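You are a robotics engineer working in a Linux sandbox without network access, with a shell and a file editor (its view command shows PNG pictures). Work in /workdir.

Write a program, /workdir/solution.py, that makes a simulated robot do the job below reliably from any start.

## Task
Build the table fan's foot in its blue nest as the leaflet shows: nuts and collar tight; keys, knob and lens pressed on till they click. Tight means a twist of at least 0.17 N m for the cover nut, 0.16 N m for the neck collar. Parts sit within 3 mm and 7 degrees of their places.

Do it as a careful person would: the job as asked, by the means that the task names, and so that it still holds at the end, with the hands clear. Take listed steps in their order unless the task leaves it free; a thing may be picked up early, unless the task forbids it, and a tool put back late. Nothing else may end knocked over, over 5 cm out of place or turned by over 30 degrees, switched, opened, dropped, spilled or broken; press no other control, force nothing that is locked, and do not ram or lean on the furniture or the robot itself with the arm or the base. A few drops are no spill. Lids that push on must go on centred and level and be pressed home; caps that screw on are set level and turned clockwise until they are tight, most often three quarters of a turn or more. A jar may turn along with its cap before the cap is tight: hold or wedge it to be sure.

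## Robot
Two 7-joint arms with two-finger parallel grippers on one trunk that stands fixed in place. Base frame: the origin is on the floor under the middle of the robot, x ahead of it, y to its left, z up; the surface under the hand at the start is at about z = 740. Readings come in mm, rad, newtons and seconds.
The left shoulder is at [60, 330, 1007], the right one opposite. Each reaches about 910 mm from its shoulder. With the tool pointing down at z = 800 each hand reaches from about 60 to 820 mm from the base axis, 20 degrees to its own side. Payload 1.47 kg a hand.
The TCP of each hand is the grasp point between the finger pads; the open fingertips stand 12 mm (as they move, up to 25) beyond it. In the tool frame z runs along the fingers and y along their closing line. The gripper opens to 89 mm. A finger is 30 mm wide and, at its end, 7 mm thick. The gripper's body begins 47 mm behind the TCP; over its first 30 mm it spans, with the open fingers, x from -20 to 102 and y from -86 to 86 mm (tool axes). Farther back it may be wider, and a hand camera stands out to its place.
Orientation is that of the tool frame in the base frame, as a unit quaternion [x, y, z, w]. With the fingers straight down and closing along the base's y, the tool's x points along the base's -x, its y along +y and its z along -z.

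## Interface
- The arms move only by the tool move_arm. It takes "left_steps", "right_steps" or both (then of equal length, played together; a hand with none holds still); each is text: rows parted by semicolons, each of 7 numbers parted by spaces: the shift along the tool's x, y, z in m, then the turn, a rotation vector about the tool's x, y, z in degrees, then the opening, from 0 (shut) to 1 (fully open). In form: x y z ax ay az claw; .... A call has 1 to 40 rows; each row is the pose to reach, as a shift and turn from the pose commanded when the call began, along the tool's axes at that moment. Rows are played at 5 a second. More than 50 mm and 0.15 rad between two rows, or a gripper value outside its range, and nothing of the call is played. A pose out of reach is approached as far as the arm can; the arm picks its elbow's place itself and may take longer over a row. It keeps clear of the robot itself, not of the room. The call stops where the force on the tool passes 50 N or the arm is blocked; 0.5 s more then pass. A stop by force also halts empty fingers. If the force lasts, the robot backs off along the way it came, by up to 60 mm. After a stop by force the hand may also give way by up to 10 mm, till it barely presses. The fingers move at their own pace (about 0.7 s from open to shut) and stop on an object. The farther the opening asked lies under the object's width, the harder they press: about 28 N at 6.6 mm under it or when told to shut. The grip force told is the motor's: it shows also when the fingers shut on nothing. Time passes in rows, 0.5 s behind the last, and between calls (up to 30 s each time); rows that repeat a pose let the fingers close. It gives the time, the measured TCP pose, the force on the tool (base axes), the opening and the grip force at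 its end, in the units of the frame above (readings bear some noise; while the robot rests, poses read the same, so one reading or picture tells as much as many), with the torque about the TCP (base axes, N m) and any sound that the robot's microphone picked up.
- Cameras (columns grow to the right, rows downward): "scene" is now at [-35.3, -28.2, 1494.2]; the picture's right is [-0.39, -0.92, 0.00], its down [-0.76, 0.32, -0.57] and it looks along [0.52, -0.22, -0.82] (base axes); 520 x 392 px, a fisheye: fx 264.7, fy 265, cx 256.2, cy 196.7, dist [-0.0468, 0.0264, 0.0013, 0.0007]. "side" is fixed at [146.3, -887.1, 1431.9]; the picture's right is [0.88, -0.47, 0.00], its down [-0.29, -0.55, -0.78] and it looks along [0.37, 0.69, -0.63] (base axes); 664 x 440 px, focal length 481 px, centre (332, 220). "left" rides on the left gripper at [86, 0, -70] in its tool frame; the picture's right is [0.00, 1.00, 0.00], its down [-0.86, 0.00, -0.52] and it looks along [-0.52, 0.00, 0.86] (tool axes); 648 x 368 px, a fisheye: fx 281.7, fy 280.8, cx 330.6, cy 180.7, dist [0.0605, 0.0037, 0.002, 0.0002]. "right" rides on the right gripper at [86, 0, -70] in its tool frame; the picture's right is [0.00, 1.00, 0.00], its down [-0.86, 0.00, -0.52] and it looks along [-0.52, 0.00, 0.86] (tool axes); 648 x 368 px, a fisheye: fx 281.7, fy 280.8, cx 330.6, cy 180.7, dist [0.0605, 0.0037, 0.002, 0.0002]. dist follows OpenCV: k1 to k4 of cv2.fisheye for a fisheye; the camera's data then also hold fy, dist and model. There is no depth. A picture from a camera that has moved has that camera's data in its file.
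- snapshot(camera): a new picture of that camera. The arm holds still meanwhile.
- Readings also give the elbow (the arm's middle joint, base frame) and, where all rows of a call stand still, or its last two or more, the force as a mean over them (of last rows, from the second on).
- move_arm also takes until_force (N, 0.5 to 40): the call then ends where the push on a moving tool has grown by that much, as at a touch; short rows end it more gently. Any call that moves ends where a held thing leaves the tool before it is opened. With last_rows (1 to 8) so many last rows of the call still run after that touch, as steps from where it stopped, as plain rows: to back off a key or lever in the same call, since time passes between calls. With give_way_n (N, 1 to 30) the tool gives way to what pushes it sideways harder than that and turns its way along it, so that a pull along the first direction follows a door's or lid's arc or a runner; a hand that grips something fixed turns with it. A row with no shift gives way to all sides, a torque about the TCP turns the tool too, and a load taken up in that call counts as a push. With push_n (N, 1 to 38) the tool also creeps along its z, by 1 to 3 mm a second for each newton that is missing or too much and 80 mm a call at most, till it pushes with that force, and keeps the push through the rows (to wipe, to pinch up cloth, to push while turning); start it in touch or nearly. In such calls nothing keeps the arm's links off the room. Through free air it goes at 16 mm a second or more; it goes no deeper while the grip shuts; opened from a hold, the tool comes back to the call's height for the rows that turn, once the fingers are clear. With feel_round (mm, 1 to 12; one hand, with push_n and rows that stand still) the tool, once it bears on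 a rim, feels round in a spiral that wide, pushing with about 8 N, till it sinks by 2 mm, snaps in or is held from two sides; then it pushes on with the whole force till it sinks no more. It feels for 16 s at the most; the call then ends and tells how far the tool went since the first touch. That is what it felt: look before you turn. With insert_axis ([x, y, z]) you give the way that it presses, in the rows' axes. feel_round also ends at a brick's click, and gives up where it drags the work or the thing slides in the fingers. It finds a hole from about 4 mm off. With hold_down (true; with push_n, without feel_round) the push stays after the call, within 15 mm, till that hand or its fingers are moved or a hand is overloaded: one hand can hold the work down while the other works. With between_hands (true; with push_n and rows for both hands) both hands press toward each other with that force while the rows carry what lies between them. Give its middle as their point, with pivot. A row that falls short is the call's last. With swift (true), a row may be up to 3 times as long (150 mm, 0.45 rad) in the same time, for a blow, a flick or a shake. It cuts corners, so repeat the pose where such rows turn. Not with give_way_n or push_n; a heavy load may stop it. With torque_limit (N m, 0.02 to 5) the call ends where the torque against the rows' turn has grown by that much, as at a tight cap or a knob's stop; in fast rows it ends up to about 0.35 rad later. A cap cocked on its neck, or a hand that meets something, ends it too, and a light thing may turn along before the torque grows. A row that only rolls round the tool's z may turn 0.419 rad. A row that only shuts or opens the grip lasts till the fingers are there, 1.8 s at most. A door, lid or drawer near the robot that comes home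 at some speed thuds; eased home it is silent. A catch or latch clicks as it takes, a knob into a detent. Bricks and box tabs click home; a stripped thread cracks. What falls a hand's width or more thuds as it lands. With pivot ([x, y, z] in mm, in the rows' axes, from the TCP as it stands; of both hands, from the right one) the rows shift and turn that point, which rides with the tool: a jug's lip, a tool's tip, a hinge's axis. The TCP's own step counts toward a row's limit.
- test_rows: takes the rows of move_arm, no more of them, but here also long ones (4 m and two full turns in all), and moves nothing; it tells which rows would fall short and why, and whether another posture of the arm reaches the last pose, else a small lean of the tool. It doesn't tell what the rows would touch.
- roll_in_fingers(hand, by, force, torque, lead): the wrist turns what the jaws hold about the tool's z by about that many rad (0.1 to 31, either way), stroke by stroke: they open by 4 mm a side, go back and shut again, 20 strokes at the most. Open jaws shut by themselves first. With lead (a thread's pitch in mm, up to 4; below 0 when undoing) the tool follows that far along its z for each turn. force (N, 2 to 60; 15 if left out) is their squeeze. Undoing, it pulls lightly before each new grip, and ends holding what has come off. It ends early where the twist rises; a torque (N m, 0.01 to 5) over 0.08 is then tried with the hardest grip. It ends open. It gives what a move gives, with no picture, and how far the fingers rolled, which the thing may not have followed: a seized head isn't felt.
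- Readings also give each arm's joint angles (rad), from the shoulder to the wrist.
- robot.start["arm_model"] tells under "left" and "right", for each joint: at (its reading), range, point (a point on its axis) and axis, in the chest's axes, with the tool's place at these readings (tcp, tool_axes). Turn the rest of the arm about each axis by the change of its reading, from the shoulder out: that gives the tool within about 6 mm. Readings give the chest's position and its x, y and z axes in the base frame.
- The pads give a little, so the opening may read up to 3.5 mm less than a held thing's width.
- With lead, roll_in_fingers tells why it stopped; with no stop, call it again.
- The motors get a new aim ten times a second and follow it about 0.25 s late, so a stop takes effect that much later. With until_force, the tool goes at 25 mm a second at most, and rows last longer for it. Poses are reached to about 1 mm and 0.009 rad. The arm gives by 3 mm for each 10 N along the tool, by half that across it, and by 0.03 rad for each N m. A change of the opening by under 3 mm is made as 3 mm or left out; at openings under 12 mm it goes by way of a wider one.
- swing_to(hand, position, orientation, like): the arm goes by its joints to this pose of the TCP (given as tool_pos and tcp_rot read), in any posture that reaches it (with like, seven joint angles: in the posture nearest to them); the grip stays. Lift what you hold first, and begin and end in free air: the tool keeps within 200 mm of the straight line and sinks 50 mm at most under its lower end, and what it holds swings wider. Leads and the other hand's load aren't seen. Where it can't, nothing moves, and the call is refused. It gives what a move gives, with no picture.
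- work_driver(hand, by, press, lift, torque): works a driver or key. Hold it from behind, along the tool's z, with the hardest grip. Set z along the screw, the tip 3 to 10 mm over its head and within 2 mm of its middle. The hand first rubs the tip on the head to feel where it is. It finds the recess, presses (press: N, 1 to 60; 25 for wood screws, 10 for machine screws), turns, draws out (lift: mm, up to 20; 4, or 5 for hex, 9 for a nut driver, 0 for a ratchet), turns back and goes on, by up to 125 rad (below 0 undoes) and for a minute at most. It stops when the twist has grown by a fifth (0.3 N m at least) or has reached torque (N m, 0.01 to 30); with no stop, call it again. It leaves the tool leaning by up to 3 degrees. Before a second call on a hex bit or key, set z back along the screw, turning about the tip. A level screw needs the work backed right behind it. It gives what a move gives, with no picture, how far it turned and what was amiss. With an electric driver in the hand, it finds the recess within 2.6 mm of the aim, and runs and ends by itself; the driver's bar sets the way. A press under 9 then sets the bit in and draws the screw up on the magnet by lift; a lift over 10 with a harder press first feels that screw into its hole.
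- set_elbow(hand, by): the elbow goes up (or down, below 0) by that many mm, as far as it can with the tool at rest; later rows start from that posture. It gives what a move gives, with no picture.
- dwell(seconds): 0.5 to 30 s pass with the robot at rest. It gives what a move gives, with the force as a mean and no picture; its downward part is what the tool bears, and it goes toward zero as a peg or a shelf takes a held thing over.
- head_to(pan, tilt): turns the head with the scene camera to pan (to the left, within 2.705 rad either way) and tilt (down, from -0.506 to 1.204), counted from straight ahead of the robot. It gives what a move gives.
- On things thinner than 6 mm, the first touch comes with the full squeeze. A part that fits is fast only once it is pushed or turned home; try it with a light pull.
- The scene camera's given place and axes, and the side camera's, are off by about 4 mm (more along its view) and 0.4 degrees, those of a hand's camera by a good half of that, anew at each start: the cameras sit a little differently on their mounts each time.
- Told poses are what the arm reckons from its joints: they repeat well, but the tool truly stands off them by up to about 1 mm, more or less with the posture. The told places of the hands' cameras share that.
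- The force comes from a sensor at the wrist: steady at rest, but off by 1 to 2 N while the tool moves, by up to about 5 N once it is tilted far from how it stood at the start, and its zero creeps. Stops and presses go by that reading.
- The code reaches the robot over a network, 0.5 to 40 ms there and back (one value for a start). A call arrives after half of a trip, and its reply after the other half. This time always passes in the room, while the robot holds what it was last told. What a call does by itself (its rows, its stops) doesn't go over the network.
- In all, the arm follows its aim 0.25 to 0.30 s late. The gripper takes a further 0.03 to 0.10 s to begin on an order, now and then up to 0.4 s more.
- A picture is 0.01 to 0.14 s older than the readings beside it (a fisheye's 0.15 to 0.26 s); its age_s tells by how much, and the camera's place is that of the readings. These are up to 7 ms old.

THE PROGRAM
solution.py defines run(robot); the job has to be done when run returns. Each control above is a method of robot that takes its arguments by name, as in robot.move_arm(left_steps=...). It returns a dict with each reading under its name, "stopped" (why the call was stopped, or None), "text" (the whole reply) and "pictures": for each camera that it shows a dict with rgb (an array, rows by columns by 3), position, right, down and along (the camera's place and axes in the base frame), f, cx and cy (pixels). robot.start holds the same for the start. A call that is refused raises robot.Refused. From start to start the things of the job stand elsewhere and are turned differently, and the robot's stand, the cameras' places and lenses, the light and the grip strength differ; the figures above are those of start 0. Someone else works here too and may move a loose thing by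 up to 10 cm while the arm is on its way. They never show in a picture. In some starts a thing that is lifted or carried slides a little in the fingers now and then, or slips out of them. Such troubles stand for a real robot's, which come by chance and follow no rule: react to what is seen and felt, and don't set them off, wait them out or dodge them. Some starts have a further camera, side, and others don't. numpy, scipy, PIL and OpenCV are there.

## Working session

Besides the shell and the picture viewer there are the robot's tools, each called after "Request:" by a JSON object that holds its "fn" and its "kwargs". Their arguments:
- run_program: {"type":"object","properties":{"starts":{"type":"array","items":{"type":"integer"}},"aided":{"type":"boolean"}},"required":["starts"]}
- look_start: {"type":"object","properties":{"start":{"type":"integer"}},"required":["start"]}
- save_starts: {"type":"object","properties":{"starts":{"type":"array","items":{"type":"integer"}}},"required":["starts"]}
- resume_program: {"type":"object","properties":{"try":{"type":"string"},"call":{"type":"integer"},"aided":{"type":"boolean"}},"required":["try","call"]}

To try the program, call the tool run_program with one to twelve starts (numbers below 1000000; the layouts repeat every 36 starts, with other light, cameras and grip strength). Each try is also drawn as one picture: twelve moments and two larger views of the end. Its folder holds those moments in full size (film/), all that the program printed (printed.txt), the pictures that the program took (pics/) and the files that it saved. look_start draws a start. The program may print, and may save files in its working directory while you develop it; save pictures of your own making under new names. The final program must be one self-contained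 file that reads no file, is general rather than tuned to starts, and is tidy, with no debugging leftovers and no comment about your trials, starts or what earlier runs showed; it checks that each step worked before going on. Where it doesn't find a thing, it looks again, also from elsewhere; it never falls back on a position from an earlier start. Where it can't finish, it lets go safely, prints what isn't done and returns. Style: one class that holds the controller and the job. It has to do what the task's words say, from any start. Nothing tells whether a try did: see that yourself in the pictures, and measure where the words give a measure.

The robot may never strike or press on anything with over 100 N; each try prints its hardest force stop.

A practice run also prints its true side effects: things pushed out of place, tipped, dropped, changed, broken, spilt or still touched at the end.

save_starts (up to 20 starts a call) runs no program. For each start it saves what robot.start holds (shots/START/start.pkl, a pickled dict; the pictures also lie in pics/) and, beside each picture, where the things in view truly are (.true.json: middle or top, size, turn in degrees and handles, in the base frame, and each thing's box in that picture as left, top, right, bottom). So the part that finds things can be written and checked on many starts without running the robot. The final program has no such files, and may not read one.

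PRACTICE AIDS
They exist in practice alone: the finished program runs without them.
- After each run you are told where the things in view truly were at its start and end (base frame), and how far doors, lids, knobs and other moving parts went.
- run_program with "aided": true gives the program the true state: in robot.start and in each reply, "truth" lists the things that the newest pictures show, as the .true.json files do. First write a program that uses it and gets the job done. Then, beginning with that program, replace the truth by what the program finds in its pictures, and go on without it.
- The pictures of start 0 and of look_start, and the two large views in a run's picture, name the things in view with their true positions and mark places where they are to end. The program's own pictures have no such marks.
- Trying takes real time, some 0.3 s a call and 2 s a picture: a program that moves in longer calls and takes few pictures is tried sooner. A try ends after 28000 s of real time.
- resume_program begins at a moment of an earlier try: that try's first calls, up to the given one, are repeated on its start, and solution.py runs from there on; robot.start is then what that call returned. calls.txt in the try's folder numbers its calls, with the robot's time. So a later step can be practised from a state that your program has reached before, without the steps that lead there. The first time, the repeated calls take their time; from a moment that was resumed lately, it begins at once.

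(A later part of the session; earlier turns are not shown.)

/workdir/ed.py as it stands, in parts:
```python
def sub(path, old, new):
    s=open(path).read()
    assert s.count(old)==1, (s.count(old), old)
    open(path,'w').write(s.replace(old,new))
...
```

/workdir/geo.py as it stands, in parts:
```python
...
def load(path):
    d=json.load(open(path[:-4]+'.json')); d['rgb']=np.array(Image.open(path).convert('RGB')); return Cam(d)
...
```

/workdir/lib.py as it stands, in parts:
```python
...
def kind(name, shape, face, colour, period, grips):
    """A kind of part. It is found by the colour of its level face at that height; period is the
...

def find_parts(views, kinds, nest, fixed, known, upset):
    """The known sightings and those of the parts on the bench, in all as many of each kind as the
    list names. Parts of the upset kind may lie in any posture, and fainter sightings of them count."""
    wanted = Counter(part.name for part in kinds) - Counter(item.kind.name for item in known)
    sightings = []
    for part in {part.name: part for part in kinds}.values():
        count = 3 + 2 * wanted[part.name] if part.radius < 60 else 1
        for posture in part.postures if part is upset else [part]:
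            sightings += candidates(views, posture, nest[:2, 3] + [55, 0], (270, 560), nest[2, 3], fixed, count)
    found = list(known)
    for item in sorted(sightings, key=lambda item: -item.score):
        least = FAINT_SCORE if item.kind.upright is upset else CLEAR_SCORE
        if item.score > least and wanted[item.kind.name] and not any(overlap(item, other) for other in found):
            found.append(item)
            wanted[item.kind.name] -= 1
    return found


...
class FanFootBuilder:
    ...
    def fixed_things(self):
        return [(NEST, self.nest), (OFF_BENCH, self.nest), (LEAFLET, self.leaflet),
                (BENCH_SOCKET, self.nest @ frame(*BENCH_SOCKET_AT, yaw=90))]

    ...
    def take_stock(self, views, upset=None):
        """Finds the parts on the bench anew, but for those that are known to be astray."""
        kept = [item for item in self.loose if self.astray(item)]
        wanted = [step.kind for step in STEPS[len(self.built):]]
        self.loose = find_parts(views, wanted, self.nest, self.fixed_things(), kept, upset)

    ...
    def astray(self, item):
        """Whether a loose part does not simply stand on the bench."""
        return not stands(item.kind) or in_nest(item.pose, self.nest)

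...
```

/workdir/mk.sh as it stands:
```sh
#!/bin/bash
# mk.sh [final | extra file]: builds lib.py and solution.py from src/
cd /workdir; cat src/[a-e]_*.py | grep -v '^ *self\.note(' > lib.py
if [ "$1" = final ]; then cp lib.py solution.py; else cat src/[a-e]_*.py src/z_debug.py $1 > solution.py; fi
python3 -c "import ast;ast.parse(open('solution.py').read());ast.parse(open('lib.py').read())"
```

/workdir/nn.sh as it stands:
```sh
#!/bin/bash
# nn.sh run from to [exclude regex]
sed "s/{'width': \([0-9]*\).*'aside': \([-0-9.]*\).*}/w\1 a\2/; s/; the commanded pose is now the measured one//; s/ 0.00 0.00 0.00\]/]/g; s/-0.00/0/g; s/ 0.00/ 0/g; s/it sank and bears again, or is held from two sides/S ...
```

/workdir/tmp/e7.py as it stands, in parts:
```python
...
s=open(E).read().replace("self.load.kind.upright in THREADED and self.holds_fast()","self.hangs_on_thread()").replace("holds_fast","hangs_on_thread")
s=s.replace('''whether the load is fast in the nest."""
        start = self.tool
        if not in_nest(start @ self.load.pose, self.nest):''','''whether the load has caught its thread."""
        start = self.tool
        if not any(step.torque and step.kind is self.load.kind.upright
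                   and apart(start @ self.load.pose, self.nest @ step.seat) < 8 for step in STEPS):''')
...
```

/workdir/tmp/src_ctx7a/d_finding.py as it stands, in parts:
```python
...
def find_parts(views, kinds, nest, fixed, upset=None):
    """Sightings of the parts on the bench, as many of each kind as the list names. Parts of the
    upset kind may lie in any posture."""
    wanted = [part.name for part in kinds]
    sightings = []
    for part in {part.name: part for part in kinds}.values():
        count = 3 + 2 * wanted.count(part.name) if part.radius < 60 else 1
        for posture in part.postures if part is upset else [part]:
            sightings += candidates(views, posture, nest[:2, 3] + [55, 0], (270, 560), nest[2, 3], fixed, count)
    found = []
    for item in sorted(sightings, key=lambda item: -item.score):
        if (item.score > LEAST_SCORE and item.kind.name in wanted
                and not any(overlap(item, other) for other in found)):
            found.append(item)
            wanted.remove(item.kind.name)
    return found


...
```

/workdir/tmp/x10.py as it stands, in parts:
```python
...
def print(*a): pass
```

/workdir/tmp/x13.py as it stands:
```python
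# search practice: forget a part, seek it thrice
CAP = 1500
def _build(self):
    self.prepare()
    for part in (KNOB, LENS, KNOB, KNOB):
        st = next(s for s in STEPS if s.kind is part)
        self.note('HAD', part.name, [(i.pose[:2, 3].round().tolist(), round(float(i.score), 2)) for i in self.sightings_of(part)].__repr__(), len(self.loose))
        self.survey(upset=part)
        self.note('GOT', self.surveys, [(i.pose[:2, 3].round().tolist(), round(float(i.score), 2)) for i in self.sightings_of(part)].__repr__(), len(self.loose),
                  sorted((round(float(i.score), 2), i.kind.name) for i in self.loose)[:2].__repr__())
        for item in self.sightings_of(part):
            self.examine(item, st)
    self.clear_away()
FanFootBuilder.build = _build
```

Request:
{"fn": "run_program", "kwargs": {"starts": [27,135,63,133,14]}}

```text
start 27: the program crashed; ended at 158 s after 92 calls; force stops 0; side effects: none; picture: runs/038_start27/film.png
truly, at the start (base frame, mm): iron weight middle [555.0, 228.0, 750.0], turned 148.0 degrees; iron weight middle [726.0, 344.0, 750.0], turned 88.0 degrees; run capacitor middle [347.0, 68.0, 756.0], turned 126.0 degrees; terminal block middle [630.0, -37.0, 749.0], turned 144.0 degrees; speed switch middle [444.0, 253.0, 764.0], turned 66.0 degrees; clockwork timer middle [465.0, 449.0, 766.0], turned -44.0 degrees; pilot lamp middle [373.0, 284.0, 763.0], turned 114.0 degrees; top cover middle [595.0, -255.0, 770.0], turned -80.0 degrees; trim ring middle [498.0, -458.0, 744.0], turned 23.0 degrees; neck tube middle [338.0, -190.0, 775.0], turned -143.0 degrees; cover nut middle [361.0, 220.0, 746.0], turned -29.0 degrees; cover nut middle [597.0, 363.0, 746.0], turned -113.0 degrees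; piano key middle [646.0, -99.0, 747.0], turned -132.0 degrees; piano key middle [654.0, 168.0, 747.0], turned 18.0 degrees; piano key middle [387.0, -257.0, 747.0], turned -68.0 degrees; piano key middle [355.0, -78.0, 747.0], turned 32.0 degrees
truly, at the end (base frame, mm): iron weight middle [555.0, 228.0, 750.0], turned 148.0 degrees; iron weight middle [726.0, 344.0, 750.0], turned 88.0 degrees; run capacitor middle [347.0, 68.0, 756.0], turned 126.0 degrees; terminal block middle [630.0, -37.0, 749.0], turned 144.0 degrees; speed switch middle [444.0, 253.0, 764.0], turned 66.0 degrees; clockwork timer middle [465.0, 449.0, 766.0], turned -44.0 degrees; pilot lamp middle [373.0, 284.0, 763.0], turned 114.0 degrees; top cover middle [595.0, -255.0, 770.0], turned -80.0 degrees; trim ring middle [498.0, -458.0, 744.0], turned 23.0 degrees; neck tube middle [338.0, -190.0, 775.0], turned -143.0 degrees; cover nut middle [361.0, 220.0, 746.0], turned -29.0 degrees; cover nut middle [597.0, 363.0, 746.0], turned -113.0 degrees; piano key middle [646.0, -99.0, 747.0], turned -132.0 degrees; piano key middle [654.0, 168.0, 747.0], turned 18.0 degrees; piano key middle [387.0, -257.0, 747.0], turned -68.0 degrees; piano key middle [355.0, -78.0, 747.0], turned 32.0 degrees
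built 0 real 163 cpu 31
Traceback (most recent call last):
  File "solution.py", line 1885, in run
    b.build()
    ~~~~~~~^^
  File "solution.py", line 1902, in _build
    self.examine(item, st)
    ~~~~~~~~~~~~^^^^^^^^^^
  File "solution.py", line 1325, in examine
    item = self.identify(views, last, step)
  File "solution.py", line 1311, in identify
    seat = self.nest @ self.seat_of(step)
                       ~~~~~~~~~~~~^^^^^^
  File "solution.py", line 1540, in seat_of
    return self.pose_of(step.on) @ inverse(planned) @ step.seat
           ~~~~~~~~~~~~~~~~~~~~~~^~~~~~~~~~~~~~~~~~
ValueError: matmul: Input operand 0 does not have enough dimensions (has 0, gufunc core with signature (n?,k),(k,m?)->(n?,m?) requires 1)

start 135: the program crashed; ended at 159 s after 92 calls; force stops 0; side effects: none; picture: runs/038_start135/film.png
truly, at the start (base frame, mm): iron weight middle [555.0, 228.0, 750.0], turned 148.0 degrees; iron weight middle [726.0, 344.0, 750.0], turned 88.0 degrees; run capacitor middle [347.0, 68.0, 756.0], turned 126.0 degrees; terminal block middle [630.0, -37.0, 749.0], turned 144.0 degrees; speed switch middle [444.0, 253.0, 764.0], turned 66.0 degrees; clockwork timer middle [465.0, 449.0, 766.0], turned -44.0 degrees; pilot lamp middle [373.0, 284.0, 763.0], turned 114.0 degrees; top cover middle [595.0, -255.0, 770.0], turned -80.0 degrees; trim ring middle [498.0, -458.0, 744.0], turned 23.0 degrees; neck tube middle [338.0, -190.0, 775.0], turned -143.0 degrees; cover nut middle [361.0, 220.0, 746.0], turned -29.0 degrees; cover nut middle [597.0, 363.0, 746.0], turned -113.0 degrees; piano key middle [646.0, -99.0, 747.0], turned -132.0 degrees; piano key middle [654.0, 168.0, 747.0], turned 18.0 degrees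; piano key middle [387.0, -257.0, 747.0], turned -68.0 degrees; piano key middle [355.0, -78.0, 747.0], turned 32.0 degrees
truly, at the end (base frame, mm): iron weight middle [555.0, 228.0, 750.0], turned 148.0 degrees; iron weight middle [726.0, 344.0, 750.0], turned 88.0 degrees; run capacitor middle [347.0, 68.0, 756.0], turned 126.0 degrees; terminal block middle [630.0, -37.0, 749.0], turned 144.0 degrees; speed switch middle [444.0, 253.0, 764.0], turned 66.0 degrees; clockwork timer middle [465.0, 449.0, 766.0], turned -44.0 degrees; pilot lamp middle [373.0, 284.0, 763.0], turned 114.0 degrees; top cover middle [595.0, -255.0, 770.0], turned -80.0 degrees; trim ring middle [498.0, -458.0, 744.0], turned 23.0 degrees; neck tube middle [338.0, -190.0, 775.0], turned -143.0 degrees; cover nut middle [361.0, 220.0, 746.0], turned -29.0 degrees; cover nut middle [597.0, 363.0, 746.0], turned -113.0 degrees; piano key middle [646.0, -99.0, 747.0], turned -132.0 degrees; piano key middle [654.0, 168.0, 747.0], turned 18.0 degrees; piano key middle [387.0, -257.0, 747.0], turned -68.0 degrees; piano key middle [355.0, -78.0, 747.0], turned 32.0 degrees
built 0 real 174 cpu 31
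Traceback (most recent call last):
  File "solution.py", line 1885, in run
    b.build()
    ~~~~~~~^^
  File "solution.py", line 1902, in _build
    self.examine(item, st)
    ~~~~~~~~~~~~^^^^^^^^^^
  File "solution.py", line 1325, in examine
    item = self.identify(views, last, step)
  File "solution.py", line 1311, in identify
    seat = self.nest @ self.seat_of(step)
                       ~~~~~~~~~~~~^^^^^^
  File "solution.py", line 1540, in seat_of
    return self.pose_of(step.on) @ inverse(planned) @ step.seat
           ~~~~~~~~~~~~~~~~~~~~~~^~~~~~~~~~~~~~~~~~
ValueError: matmul: Input operand 0 does not have enough dimensions (has 0, gufunc core with signature (n?,k),(k,m?)->(n?,m?) requires 1)

start 63: the program crashed; ended at 158 s after 92 calls; force stops 0; side effects: none; picture: runs/038_start63/film.png
truly, at the start (base frame, mm): iron weight middle [555.0, 228.0, 750.0], turned 148.0 degrees; iron weight middle [726.0, 344.0, 750.0], turned 88.0 degrees; run capacitor middle [347.0, 68.0, 756.0], turned 126.0 degrees; terminal block middle [630.0, -37.0, 749.0], turned 144.0 degrees; speed switch middle [444.0, 253.0, 764.0], turned 66.0 degrees; clockwork timer middle [465.0, 449.0, 766.0], turned -44.0 degrees; pilot lamp middle [373.0, 284.0, 763.0], turned 114.0 degrees; top cover middle [595.0, -255.0, 770.0], turned -80.0 degrees; trim ring middle [498.0, -458.0, 744.0], turned 23.0 degrees; neck tube middle [338.0, -190.0, 775.0], turned -143.0 degrees; cover nut middle [361.0, 220.0, 746.0], turned -29.0 degrees; cover nut middle [597.0, 363.0, 746.0], turned -113.0 degrees; piano key middle [646.0, -99.0, 747.0], turned -132.0 degrees; piano key middle [654.0, 168.0, 747.0], turned 18.0 degrees; piano key middle [387.0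, -257.0, 747.0], turned -68.0 degrees; piano key middle [355.0, -78.0, 747.0], turned 32.0 degrees
truly, at the end (base frame, mm): iron weight middle [555.0, 228.0, 750.0], turned 148.0 degrees; iron weight middle [726.0, 344.0, 750.0], turned 88.0 degrees; run capacitor middle [347.0, 68.0, 756.0], turned 126.0 degrees; terminal block middle [630.0, -37.0, 749.0], turned 144.0 degrees; speed switch middle [444.0, 253.0, 764.0], turned 66.0 degrees; clockwork timer middle [465.0, 449.0, 766.0], turned -44.0 degrees; pilot lamp middle [373.0, 284.0, 763.0], turned 114.0 degrees; top cover middle [595.0, -255.0, 770.0], turned -80.0 degrees; trim ring middle [498.0, -458.0, 744.0], turned 23.0 degrees; neck tube middle [338.0, -190.0, 775.0], turned -143.0 degrees; cover nut middle [361.0, 220.0, 746.0], turned -29.0 degrees; cover nut middle [597.0, 363.0, 746.0], turned -113.0 degrees; piano key middle [646.0, -99.0, 747.0], turned -132.0 degrees; piano key middle [654.0, 168.0, 747.0], turned 18.0 degrees; piano key middle [387.0, -257.0, 747.0], turned -68.0 degrees; piano key middle [355.0, -78.0, 747.0], turned 32.0 degrees
built 0 real 169 cpu 32
Traceback (most recent call last):
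  File "solution.py", line 1885, in run
    b.build()
    ~~~~~~~^^
  File "solution.py", line 1902, in _build
    self.examine(item, st)
    ~~~~~~~~~~~~^^^^^^^^^^
  File "solution.py", line 1325, in examine
    item = self.identify(views, last, step)
  File "solution.py", line 1311, in identify
    seat = self.nest @ self.seat_of(step)
                       ~~~~~~~~~~~~^^^^^^
  File "solution.py", line 1540, in seat_of
    return self.pose_of(step.on) @ inverse(planned) @ step.seat
           ~~~~~~~~~~~~~~~~~~~~~~^~~~~~~~~~~~~~~~~~
ValueError: matmul: Input operand 0 does not have enough dimensions (has 0, gufunc core with signature (n?,k),(k,m?)->(n?,m?) requires 1)

start 133: the program crashed; ended at 159 s after 92 calls; force stops 0; side effects: none; picture: runs/038_start133/film.png
truly, at the start (base frame, mm): iron weight middle [662.0, 152.0, 750.0], turned 62.0 degrees; iron weight middle [445.0, 158.0, 750.0], turned -146.0 degrees; run capacitor middle [382.0, 158.0, 756.0], turned 79.0 degrees; terminal block middle [733.0, 110.0, 749.0], turned 10.0 degrees; speed switch middle [457.0, 405.0, 764.0], turned 9.0 degrees; clockwork timer middle [462.0, 272.0, 766.0], turned -51.0 degrees; pilot lamp middle [536.0, 162.0, 763.0], turned -53.0 degrees; top cover middle [563.0, -330.0, 770.0], turned -81.0 degrees; trim ring middle [711.0, 11.0, 744.0], turned 124.0 degrees; neck tube middle [379.0, -195.0, 775.0], turned 49.0 degrees; cover nut middle [659.0, 298.0, 746.0], turned -9.0 degrees; cover nut middle [569.0, 241.0, 746.0], turned -132.0 degrees; piano key middle [746.0, -169.0, 747.0], turned -81.0 degrees; piano key middle [405.0, -124.0, 747.0], turned -134.0 degrees; piano key middle [707.0, -257.0, 747.0], turned 90.0 degrees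; piano key middle [410.0, -273.0, 747.0], turned 112.0 degrees
truly, at the end (base frame, mm): iron weight middle [662.0, 152.0, 750.0], turned 62.0 degrees; iron weight middle [445.0, 158.0, 750.0], turned -146.0 degrees; run capacitor middle [382.0, 158.0, 756.0], turned 79.0 degrees; terminal block middle [733.0, 110.0, 749.0], turned 10.0 degrees; speed switch middle [457.0, 405.0, 764.0], turned 9.0 degrees; clockwork timer middle [462.0, 272.0, 766.0], turned -51.0 degrees; pilot lamp middle [536.0, 162.0, 763.0], turned -53.0 degrees; top cover middle [563.0, -330.0, 770.0], turned -81.0 degrees; trim ring middle [711.0, 11.0, 744.0], turned 124.0 degrees; neck tube middle [379.0, -195.0, 775.0], turned 49.0 degrees; cover nut middle [659.0, 298.0, 746.0], turned -9.0 degrees; cover nut middle [569.0, 241.0, 746.0], turned -132.0 degrees; piano key middle [746.0, -169.0, 747.0], turned -81.0 degrees; piano key middle [405.0, -124.0, 747.0], turned -134.0 degrees; piano key middle [707.0, -257.0, 747.0], turned 90.0 degrees; piano key middle [410.0, -273.0, 747.0], turned 112.0 degrees
built 0 real 171 cpu 31
Traceback (most recent call last):
  File "solution.py", line 1885, in run
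    b.build()
    ~~~~~~~^^
  File "solution.py", line 1902, in _build
    self.examine(item, st)
    ~~~~~~~~~~~~^^^^^^^^^^
  File "solution.py", line 1325, in examine
    item = self.identify(views, last, step)
  File "solution.py", line 1311, in identify
    seat = self.nest @ self.seat_of(step)
                       ~~~~~~~~~~~~^^^^^^
  File "solution.py", line 1540, in seat_of
    return self.pose_of(step.on) @ inverse(planned) @ step.seat
           ~~~~~~~~~~~~~~~~~~~~~~^~~~~~~~~~~~~~~~~~
ValueError: matmul: Input operand 0 does not have enough dimensions (has 0, gufunc core with signature (n?,k),(k,m?)->(n?,m?) requires 1)

start 14: the program crashed; ended at 159 s after 92 calls; force stops 0; side effects: none; picture: runs/038_start14/film.png
truly, at the start (base frame, mm): iron weight middle [771.0, 216.0, 750.0], turned -134.0 degrees; iron weight middle [780.0, 464.0, 750.0], turned 89.0 degrees; run capacitor middle [433.0, 457.0, 756.0], turned -163.0 degrees; terminal block middle [567.0, 464.0, 749.0], turned 100.0 degrees; speed switch middle [542.0, 354.0, 764.0], turned -86.0 degrees; clockwork timer middle [752.0, 323.0, 766.0], turned -142.0 degrees; pilot lamp middle [827.0, 484.0, 763.0], turned -68.0 degrees; top cover middle [642.0, -238.0, 770.0], turned -103.0 degrees; trim ring middle [489.0, -123.0, 744.0], turned 80.0 degrees; neck tube middle [782.0, -3.0, 775.0], turned 133.0 degrees; cover nut middle [455.0, 244.0, 746.0], turned -150.0 degrees; cover nut middle [636.0, 325.0, 746.0], turned -141.0 degrees; piano key middle [690.0, 219.0, 747.0], turned 91.0 degrees; piano key middle [578.0, -62.0, 747.0], turned 176.0 degrees; piano key middle [715.0, 29.0, 747.0], turned 157.0 degrees; piano key middle [436.0, 166.0, 747.0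], turned -4.0 degrees
truly, at the end (base frame, mm): iron weight middle [771.0, 216.0, 750.0], turned -134.0 degrees; iron weight middle [780.0, 464.0, 750.0], turned 89.0 degrees; run capacitor middle [433.0, 457.0, 756.0], turned -163.0 degrees; terminal block middle [567.0, 464.0, 749.0], turned 100.0 degrees; speed switch middle [542.0, 354.0, 764.0], turned -86.0 degrees; clockwork timer middle [752.0, 323.0, 766.0], turned -142.0 degrees; pilot lamp middle [827.0, 484.0, 763.0], turned -68.0 degrees; top cover middle [642.0, -238.0, 770.0], turned -103.0 degrees; trim ring middle [489.0, -123.0, 744.0], turned 80.0 degrees; neck tube middle [782.0, -3.0, 775.0], turned 133.0 degrees; cover nut middle [455.0, 244.0, 746.0], turned -150.0 degrees; cover nut middle [636.0, 325.0, 746.0], turned -141.0 degrees; piano key middle [690.0, 219.0, 747.0], turned 91.0 degrees; piano key middle [578.0, -62.0, 747.0], turned 176.0 degrees; piano key middle [715.0, 29.0, 747.0], turned 157.0 degrees; piano key middle [436.0, 166.0, 747.0], turned -4.0 degrees
built 0 real 170 cpu 31
Traceback (most recent call last):
  File "solution.py", line 1885, in run
    b.build()
    ~~~~~~~^^
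  File "solution.py", line 1902, in _build
    self.examine(item, st)
    ~~~~~~~~~~~~^^^^^^^^^^
  File "solution.py", line 1325, in examine
    item = self.identify(views, last, step)
  File "solution.py", line 1311, in identify
    seat = self.nest @ self.seat_of(step)
                       ~~~~~~~~~~~~^^^^^^
  File "solution.py", line 1540, in seat_of
    return self.pose_of(step.on) @ inverse(planned) @ step.seat
           ~~~~~~~~~~~~~~~~~~~~~~^~~~~~~~~~~~~~~~~~
ValueError: matmul: Input operand 0 does not have enough dimensions (has 0, gufunc core with signature (n?,k),(k,m?)->(n?,m?) requires 1)
```

```bash
cd /workdir && for r in runs/038*; do echo $r; ./nn.sh $(basename $r) 80 9999 "HAD" 150; done
```

```text
runs/038_start133
 133.6 #86 GOT 1 [([667.0, -97.0], 0.57)] 19 [(0.44, 'lamp'), (0.53, 'capacitor')]
runs/038_start135
 134.1 #86 GOT 1 [([288.0, -225.0], 0.49)] 19 [(0.41, 'lamp'), (0.49, 'knob')]
runs/038_start14
 133.6 #86 GOT 1 [([631.0, -83.0], 0.51)] 19 [(0.51, 'knob'), (0.51, 'lens')]
runs/038_start27
 132.8 #86 GOT 1 [([287.0, -224.0], 0.49)] 18 [(0.44, 'lamp'), (0.49, 'knob')]
runs/038_start63
 132.8 #86 GOT 1 [([288.0, -225.0], 0.46)] 19 [(0.46, 'knob'), (0.49, 'lamp')]
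```

```bash
cd /workdir && python3 - <<'EOF'
import pickle,collections,lib
D=pickle.load(open('runs/038_start27/log.pkl','rb'))
print(collections.Counter(s.kind.name for s in lib.STEPS)-collections.Counter(n for n,p in D['log'][-1]['loose']))
EOF
sed -i 's/st = next(s for s in STEPS if s.kind is part)/st = Record(**{**vars(next(s for s in STEPS if s.kind is part)), "on": None})/' tmp/x13.py; ./mk.sh tmp/x13.py
```

```text
Counter({'capacitor': 1, 'knob': 1})
```

Request:
{"fn": "run_program", "kwargs": {"starts": [27]}}

```text
start 27: the program ran to its end; ended at 401 s after 202 calls; force stops 0; side effects: none; picture: runs/039_start27/film.png
truly, at the start (base frame, mm): iron weight middle [555.0, 228.0, 750.0], turned 148.0 degrees; iron weight middle [726.0, 344.0, 750.0], turned 88.0 degrees; run capacitor middle [347.0, 68.0, 756.0], turned 126.0 degrees; terminal block middle [630.0, -37.0, 749.0], turned 144.0 degrees; speed switch middle [444.0, 253.0, 764.0], turned 66.0 degrees; clockwork timer middle [465.0, 449.0, 766.0], turned -44.0 degrees; pilot lamp middle [373.0, 284.0, 763.0], turned 114.0 degrees; top cover middle [595.0, -255.0, 770.0], turned -80.0 degrees; trim ring middle [498.0, -458.0, 744.0], turned 23.0 degrees; neck tube middle [338.0, -190.0, 775.0], turned -143.0 degrees; cover nut middle [361.0, 220.0, 746.0], turned -29.0 degrees; cover nut middle [597.0, 363.0, 746.0], turned -113.0 degrees; piano key middle [646.0, -99.0, 747.0], turned -132.0 degrees; piano key middle [654.0, 168.0, 747.0], turned 18.0 degrees; piano key middle [387.0, -257.0, 747.0], turned -68.0 degrees; piano key middle [355.0, -78.0, 747.0], turned 32.0 degrees
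truly, at the end (base frame, mm): iron weight middle [555.0, 228.0, 750.0], turned 148.0 degrees; iron weight middle [726.0, 344.0, 750.0], turned 88.0 degrees; run capacitor middle [347.0, 68.0, 756.0], turned 126.0 degrees; terminal block middle [630.0, -37.0, 749.0], turned 144.0 degrees; speed switch middle [444.0, 253.0, 764.0], turned 66.0 degrees; clockwork timer middle [465.0, 449.0, 766.0], turned -44.0 degrees; pilot lamp middle [373.0, 284.0, 763.0], turned 114.0 degrees; top cover middle [595.0, -255.0, 770.0], turned -80.0 degrees; trim ring middle [498.0, -458.0, 744.0], turned 23.0 degrees; neck tube middle [338.0, -190.0, 775.0], turned -143.0 degrees; cover nut middle [361.0, 220.0, 746.0], turned -29.0 degrees; cover nut middle [597.0, 363.0, 746.0], turned -113.0 degrees; piano key middle [646.0, -99.0, 747.0], turned -132.0 degrees; piano key middle [654.0, 168.0, 747.0], turned 18.0 degrees; piano key middle [387.0, -257.0, 747.0], turned -68.0 degrees; piano key middle [355.0, -78.0, 747.0], turned 32.0 degrees
built 0 real 345 cpu 126
```

```bash
cd /workdir && for r in runs/039*; do echo $r; ./nn.sh $(basename $r) 80 9999 "" 150; done
```

```text
runs/039_start27
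  88.5 #58 HAD knob [([286.0, -224.0], 0.25)] 19
 131.8 #86 GOT 1 [([287.0, -224.0], 0.5)] 18 [(0.43, 'lamp'), (0.5, 'knob')]
 156.7 #92   examined -3 [286.8 -226.0 740.2] [0.00 0 1.00] 0.17 0.33 0
 156.7 #92 HAD lens [([625.0, 72.0], 0.62)] 18
 210.2 #122 GOT 2 [([626.0, 72.0], 0.64)] 19 [(0.26, 'knob'), (0.38, 'lamp')]
 235.8 #128   examined -3 [626.0 72.2 740.2] [0.00 0 1.00] 0.83 0.86 0
 235.8 #128 HAD knob [([287.0, -225.0], 0.26)] 19
 274.3 #158 GOT 3 [([287.0, -224.0], 0.45)] 19 [(0.31, 'trim ring'), (0.45, 'knob')]
 300.9 #164   examined -3 [287.4 -224.3 740.2] [0.00 0 1.00] 0.15 0.30 0
 300.9 #164 HAD knob [([287.0, -224.0], 0.15)] 19
 353.3 #194 GOT 4 [([287.0, -224.0], 0.48)] 18 [(0.44, 'lamp'), (0.48, 'knob')]
 378.7 #200   examined -3 [286.9 -226.1 740.2] [0.00 0 1.00] 0.17 0.34 0
```

```bash
cd /workdir && python3 - <<'EOF'
from ed import *
sub(D,'''def find_parts(views, kinds, nest, fixed, known, upset):
    """The known sightings and those of the parts on the bench, in all as many of each kind as the
    list names. Parts of the upset kind may lie in any posture, and fainter sightings of them count."""
    wanted = Counter(part.name for part in kinds) - Counter(item.kind.name for item in known)
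    sightings = []
''','''def find_parts(views, kinds, nest, fixed, former, upset):
    """The best of the former sightings and of those in the views, as many of each kind as the list
    names. Parts of the upset kind may lie in any posture, and fainter sightings of them count."""
    wanted = Counter(part.name for part in kinds)
    sightings = list(former)
''')
sub(D,"    found = list(known)\n","    found = []\n")
sub(E,'''        """Finds the parts on the bench anew, but for those that are known to be astray."""
        kept = [item for item in self.loose if self.astray(item)]
''','''        """Finds the parts on the bench anew. Former sightings give way to good new ones, but for
        those of parts that are astray."""
        former = [Record(kind=item.kind, pose=item.pose, sure=item.sure, score=1 if self.astray(item) else 0.3)
                  for item in self.loose if item.sure or self.astray(item)]
''')
sub(E,"self.fixed_things(), kept, upset)","self.fixed_things(), former, upset)")
EOF
grep -n "item\.[a-z_]*" -o -h src/e_job.py src/d_finding.py | cut -d: -f2 | sort | uniq -c; ./mk.sh tmp/x13.py; awk 'length>120' lib.py
```

```text
     20 item.kind
     25 item.pose
      7 item.score
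      5 item.sure
```

Request:
{"fn": "run_program", "kwargs": {"starts": [27]}}

```text
start 27: the program ran to its end; ended at 399 s after 202 calls; force stops 0; side effects: none; picture: runs/040_start27/film.png
truly, at the start (base frame, mm): iron weight middle [555.0, 228.0, 750.0], turned 148.0 degrees; iron weight middle [726.0, 344.0, 750.0], turned 88.0 degrees; run capacitor middle [347.0, 68.0, 756.0], turned 126.0 degrees; terminal block middle [630.0, -37.0, 749.0], turned 144.0 degrees; speed switch middle [444.0, 253.0, 764.0], turned 66.0 degrees; clockwork timer middle [465.0, 449.0, 766.0], turned -44.0 degrees; pilot lamp middle [373.0, 284.0, 763.0], turned 114.0 degrees; top cover middle [595.0, -255.0, 770.0], turned -80.0 degrees; trim ring middle [498.0, -458.0, 744.0], turned 23.0 degrees; neck tube middle [338.0, -190.0, 775.0], turned -143.0 degrees; cover nut middle [361.0, 220.0, 746.0], turned -29.0 degrees; cover nut middle [597.0, 363.0, 746.0], turned -113.0 degrees; piano key middle [646.0, -99.0, 747.0], turned -132.0 degrees; piano key middle [654.0, 168.0, 747.0], turned 18.0 degrees; piano key middle [387.0, -257.0, 747.0], turned -68.0 degrees; piano key middle [355.0, -78.0, 747.0], turned 32.0 degrees
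truly, at the end (base frame, mm): iron weight middle [555.0, 228.0, 750.0], turned 148.0 degrees; iron weight middle [726.0, 344.0, 750.0], turned 88.0 degrees; run capacitor middle [347.0, 68.0, 756.0], turned 126.0 degrees; terminal block middle [630.0, -37.0, 749.0], turned 144.0 degrees; speed switch middle [444.0, 253.0, 764.0], turned 66.0 degrees; clockwork timer middle [465.0, 449.0, 766.0], turned -44.0 degrees; pilot lamp middle [373.0, 284.0, 763.0], turned 114.0 degrees; top cover middle [595.0, -255.0, 770.0], turned -80.0 degrees; trim ring middle [498.0, -458.0, 744.0], turned 23.0 degrees; neck tube middle [338.0, -190.0, 775.0], turned -143.0 degrees; cover nut middle [361.0, 220.0, 746.0], turned -29.0 degrees; cover nut middle [597.0, 363.0, 746.0], turned -113.0 degrees; piano key middle [646.0, -99.0, 747.0], turned -132.0 degrees; piano key middle [654.0, 168.0, 747.0], turned 18.0 degrees; piano key middle [387.0, -257.0, 747.0], turned -68.0 degrees; piano key middle [355.0, -78.0, 747.0], turned 32.0 degrees
built 0 real 368 cpu 126
```

```bash
cd /workdir && for r in runs/040*; do echo $r; ./nn.sh $(basename $r) 80 9999 "" 150; done; ./mk.sh
```

```text
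runs/040_start27
  88.3 #58 HAD knob [([286.0, -225.0], 0.26)] 19
 133.3 #86 GOT 1 [([288.0, -224.0], 0.46)] 19 [(0.3, 'capacitor'), (0.42, 'lamp')]
 159.1 #92   examined -3 [286.5 -226.2 740.1] [0.00 0 1.00] 0.18 0.36 0
 159.1 #92 HAD lens [([626.0, 72.0], 0.65)] 19
 212.0 #122 GOT 2 [([626.0, 72.0], 0.61)] 19 [(0.3, 'knob'), (0.37, 'lamp')]
 238.3 #128   examined -3 [626.1 72.0 740.1] [0.00 0 1.00] 0.86 0.88 0
 238.3 #128 HAD knob [([287.0, -226.0], 0.3)] 19
 276.1 #158 GOT 3 [([288.0, -224.0], 0.42)] 19 [(0.31, 'trim ring'), (0.42, 'knob')]
 301.2 #164   examined -3 [285.8 -226.0 740.1] [0.00 0 1.00] 0.15 0.31 0
 301.2 #164 HAD knob [([286.0, -226.0], 0.15)] 19
 353.3 #194 GOT 4 [([288.0, -224.0], 0.47)] 19 [(0.3, 'capacitor'), (0.43, 'lamp')]
 378.7 #200   examined -3 [286.6 -226.2 740.1] [0.00 0 1.00] 0.18 0.35 0
```

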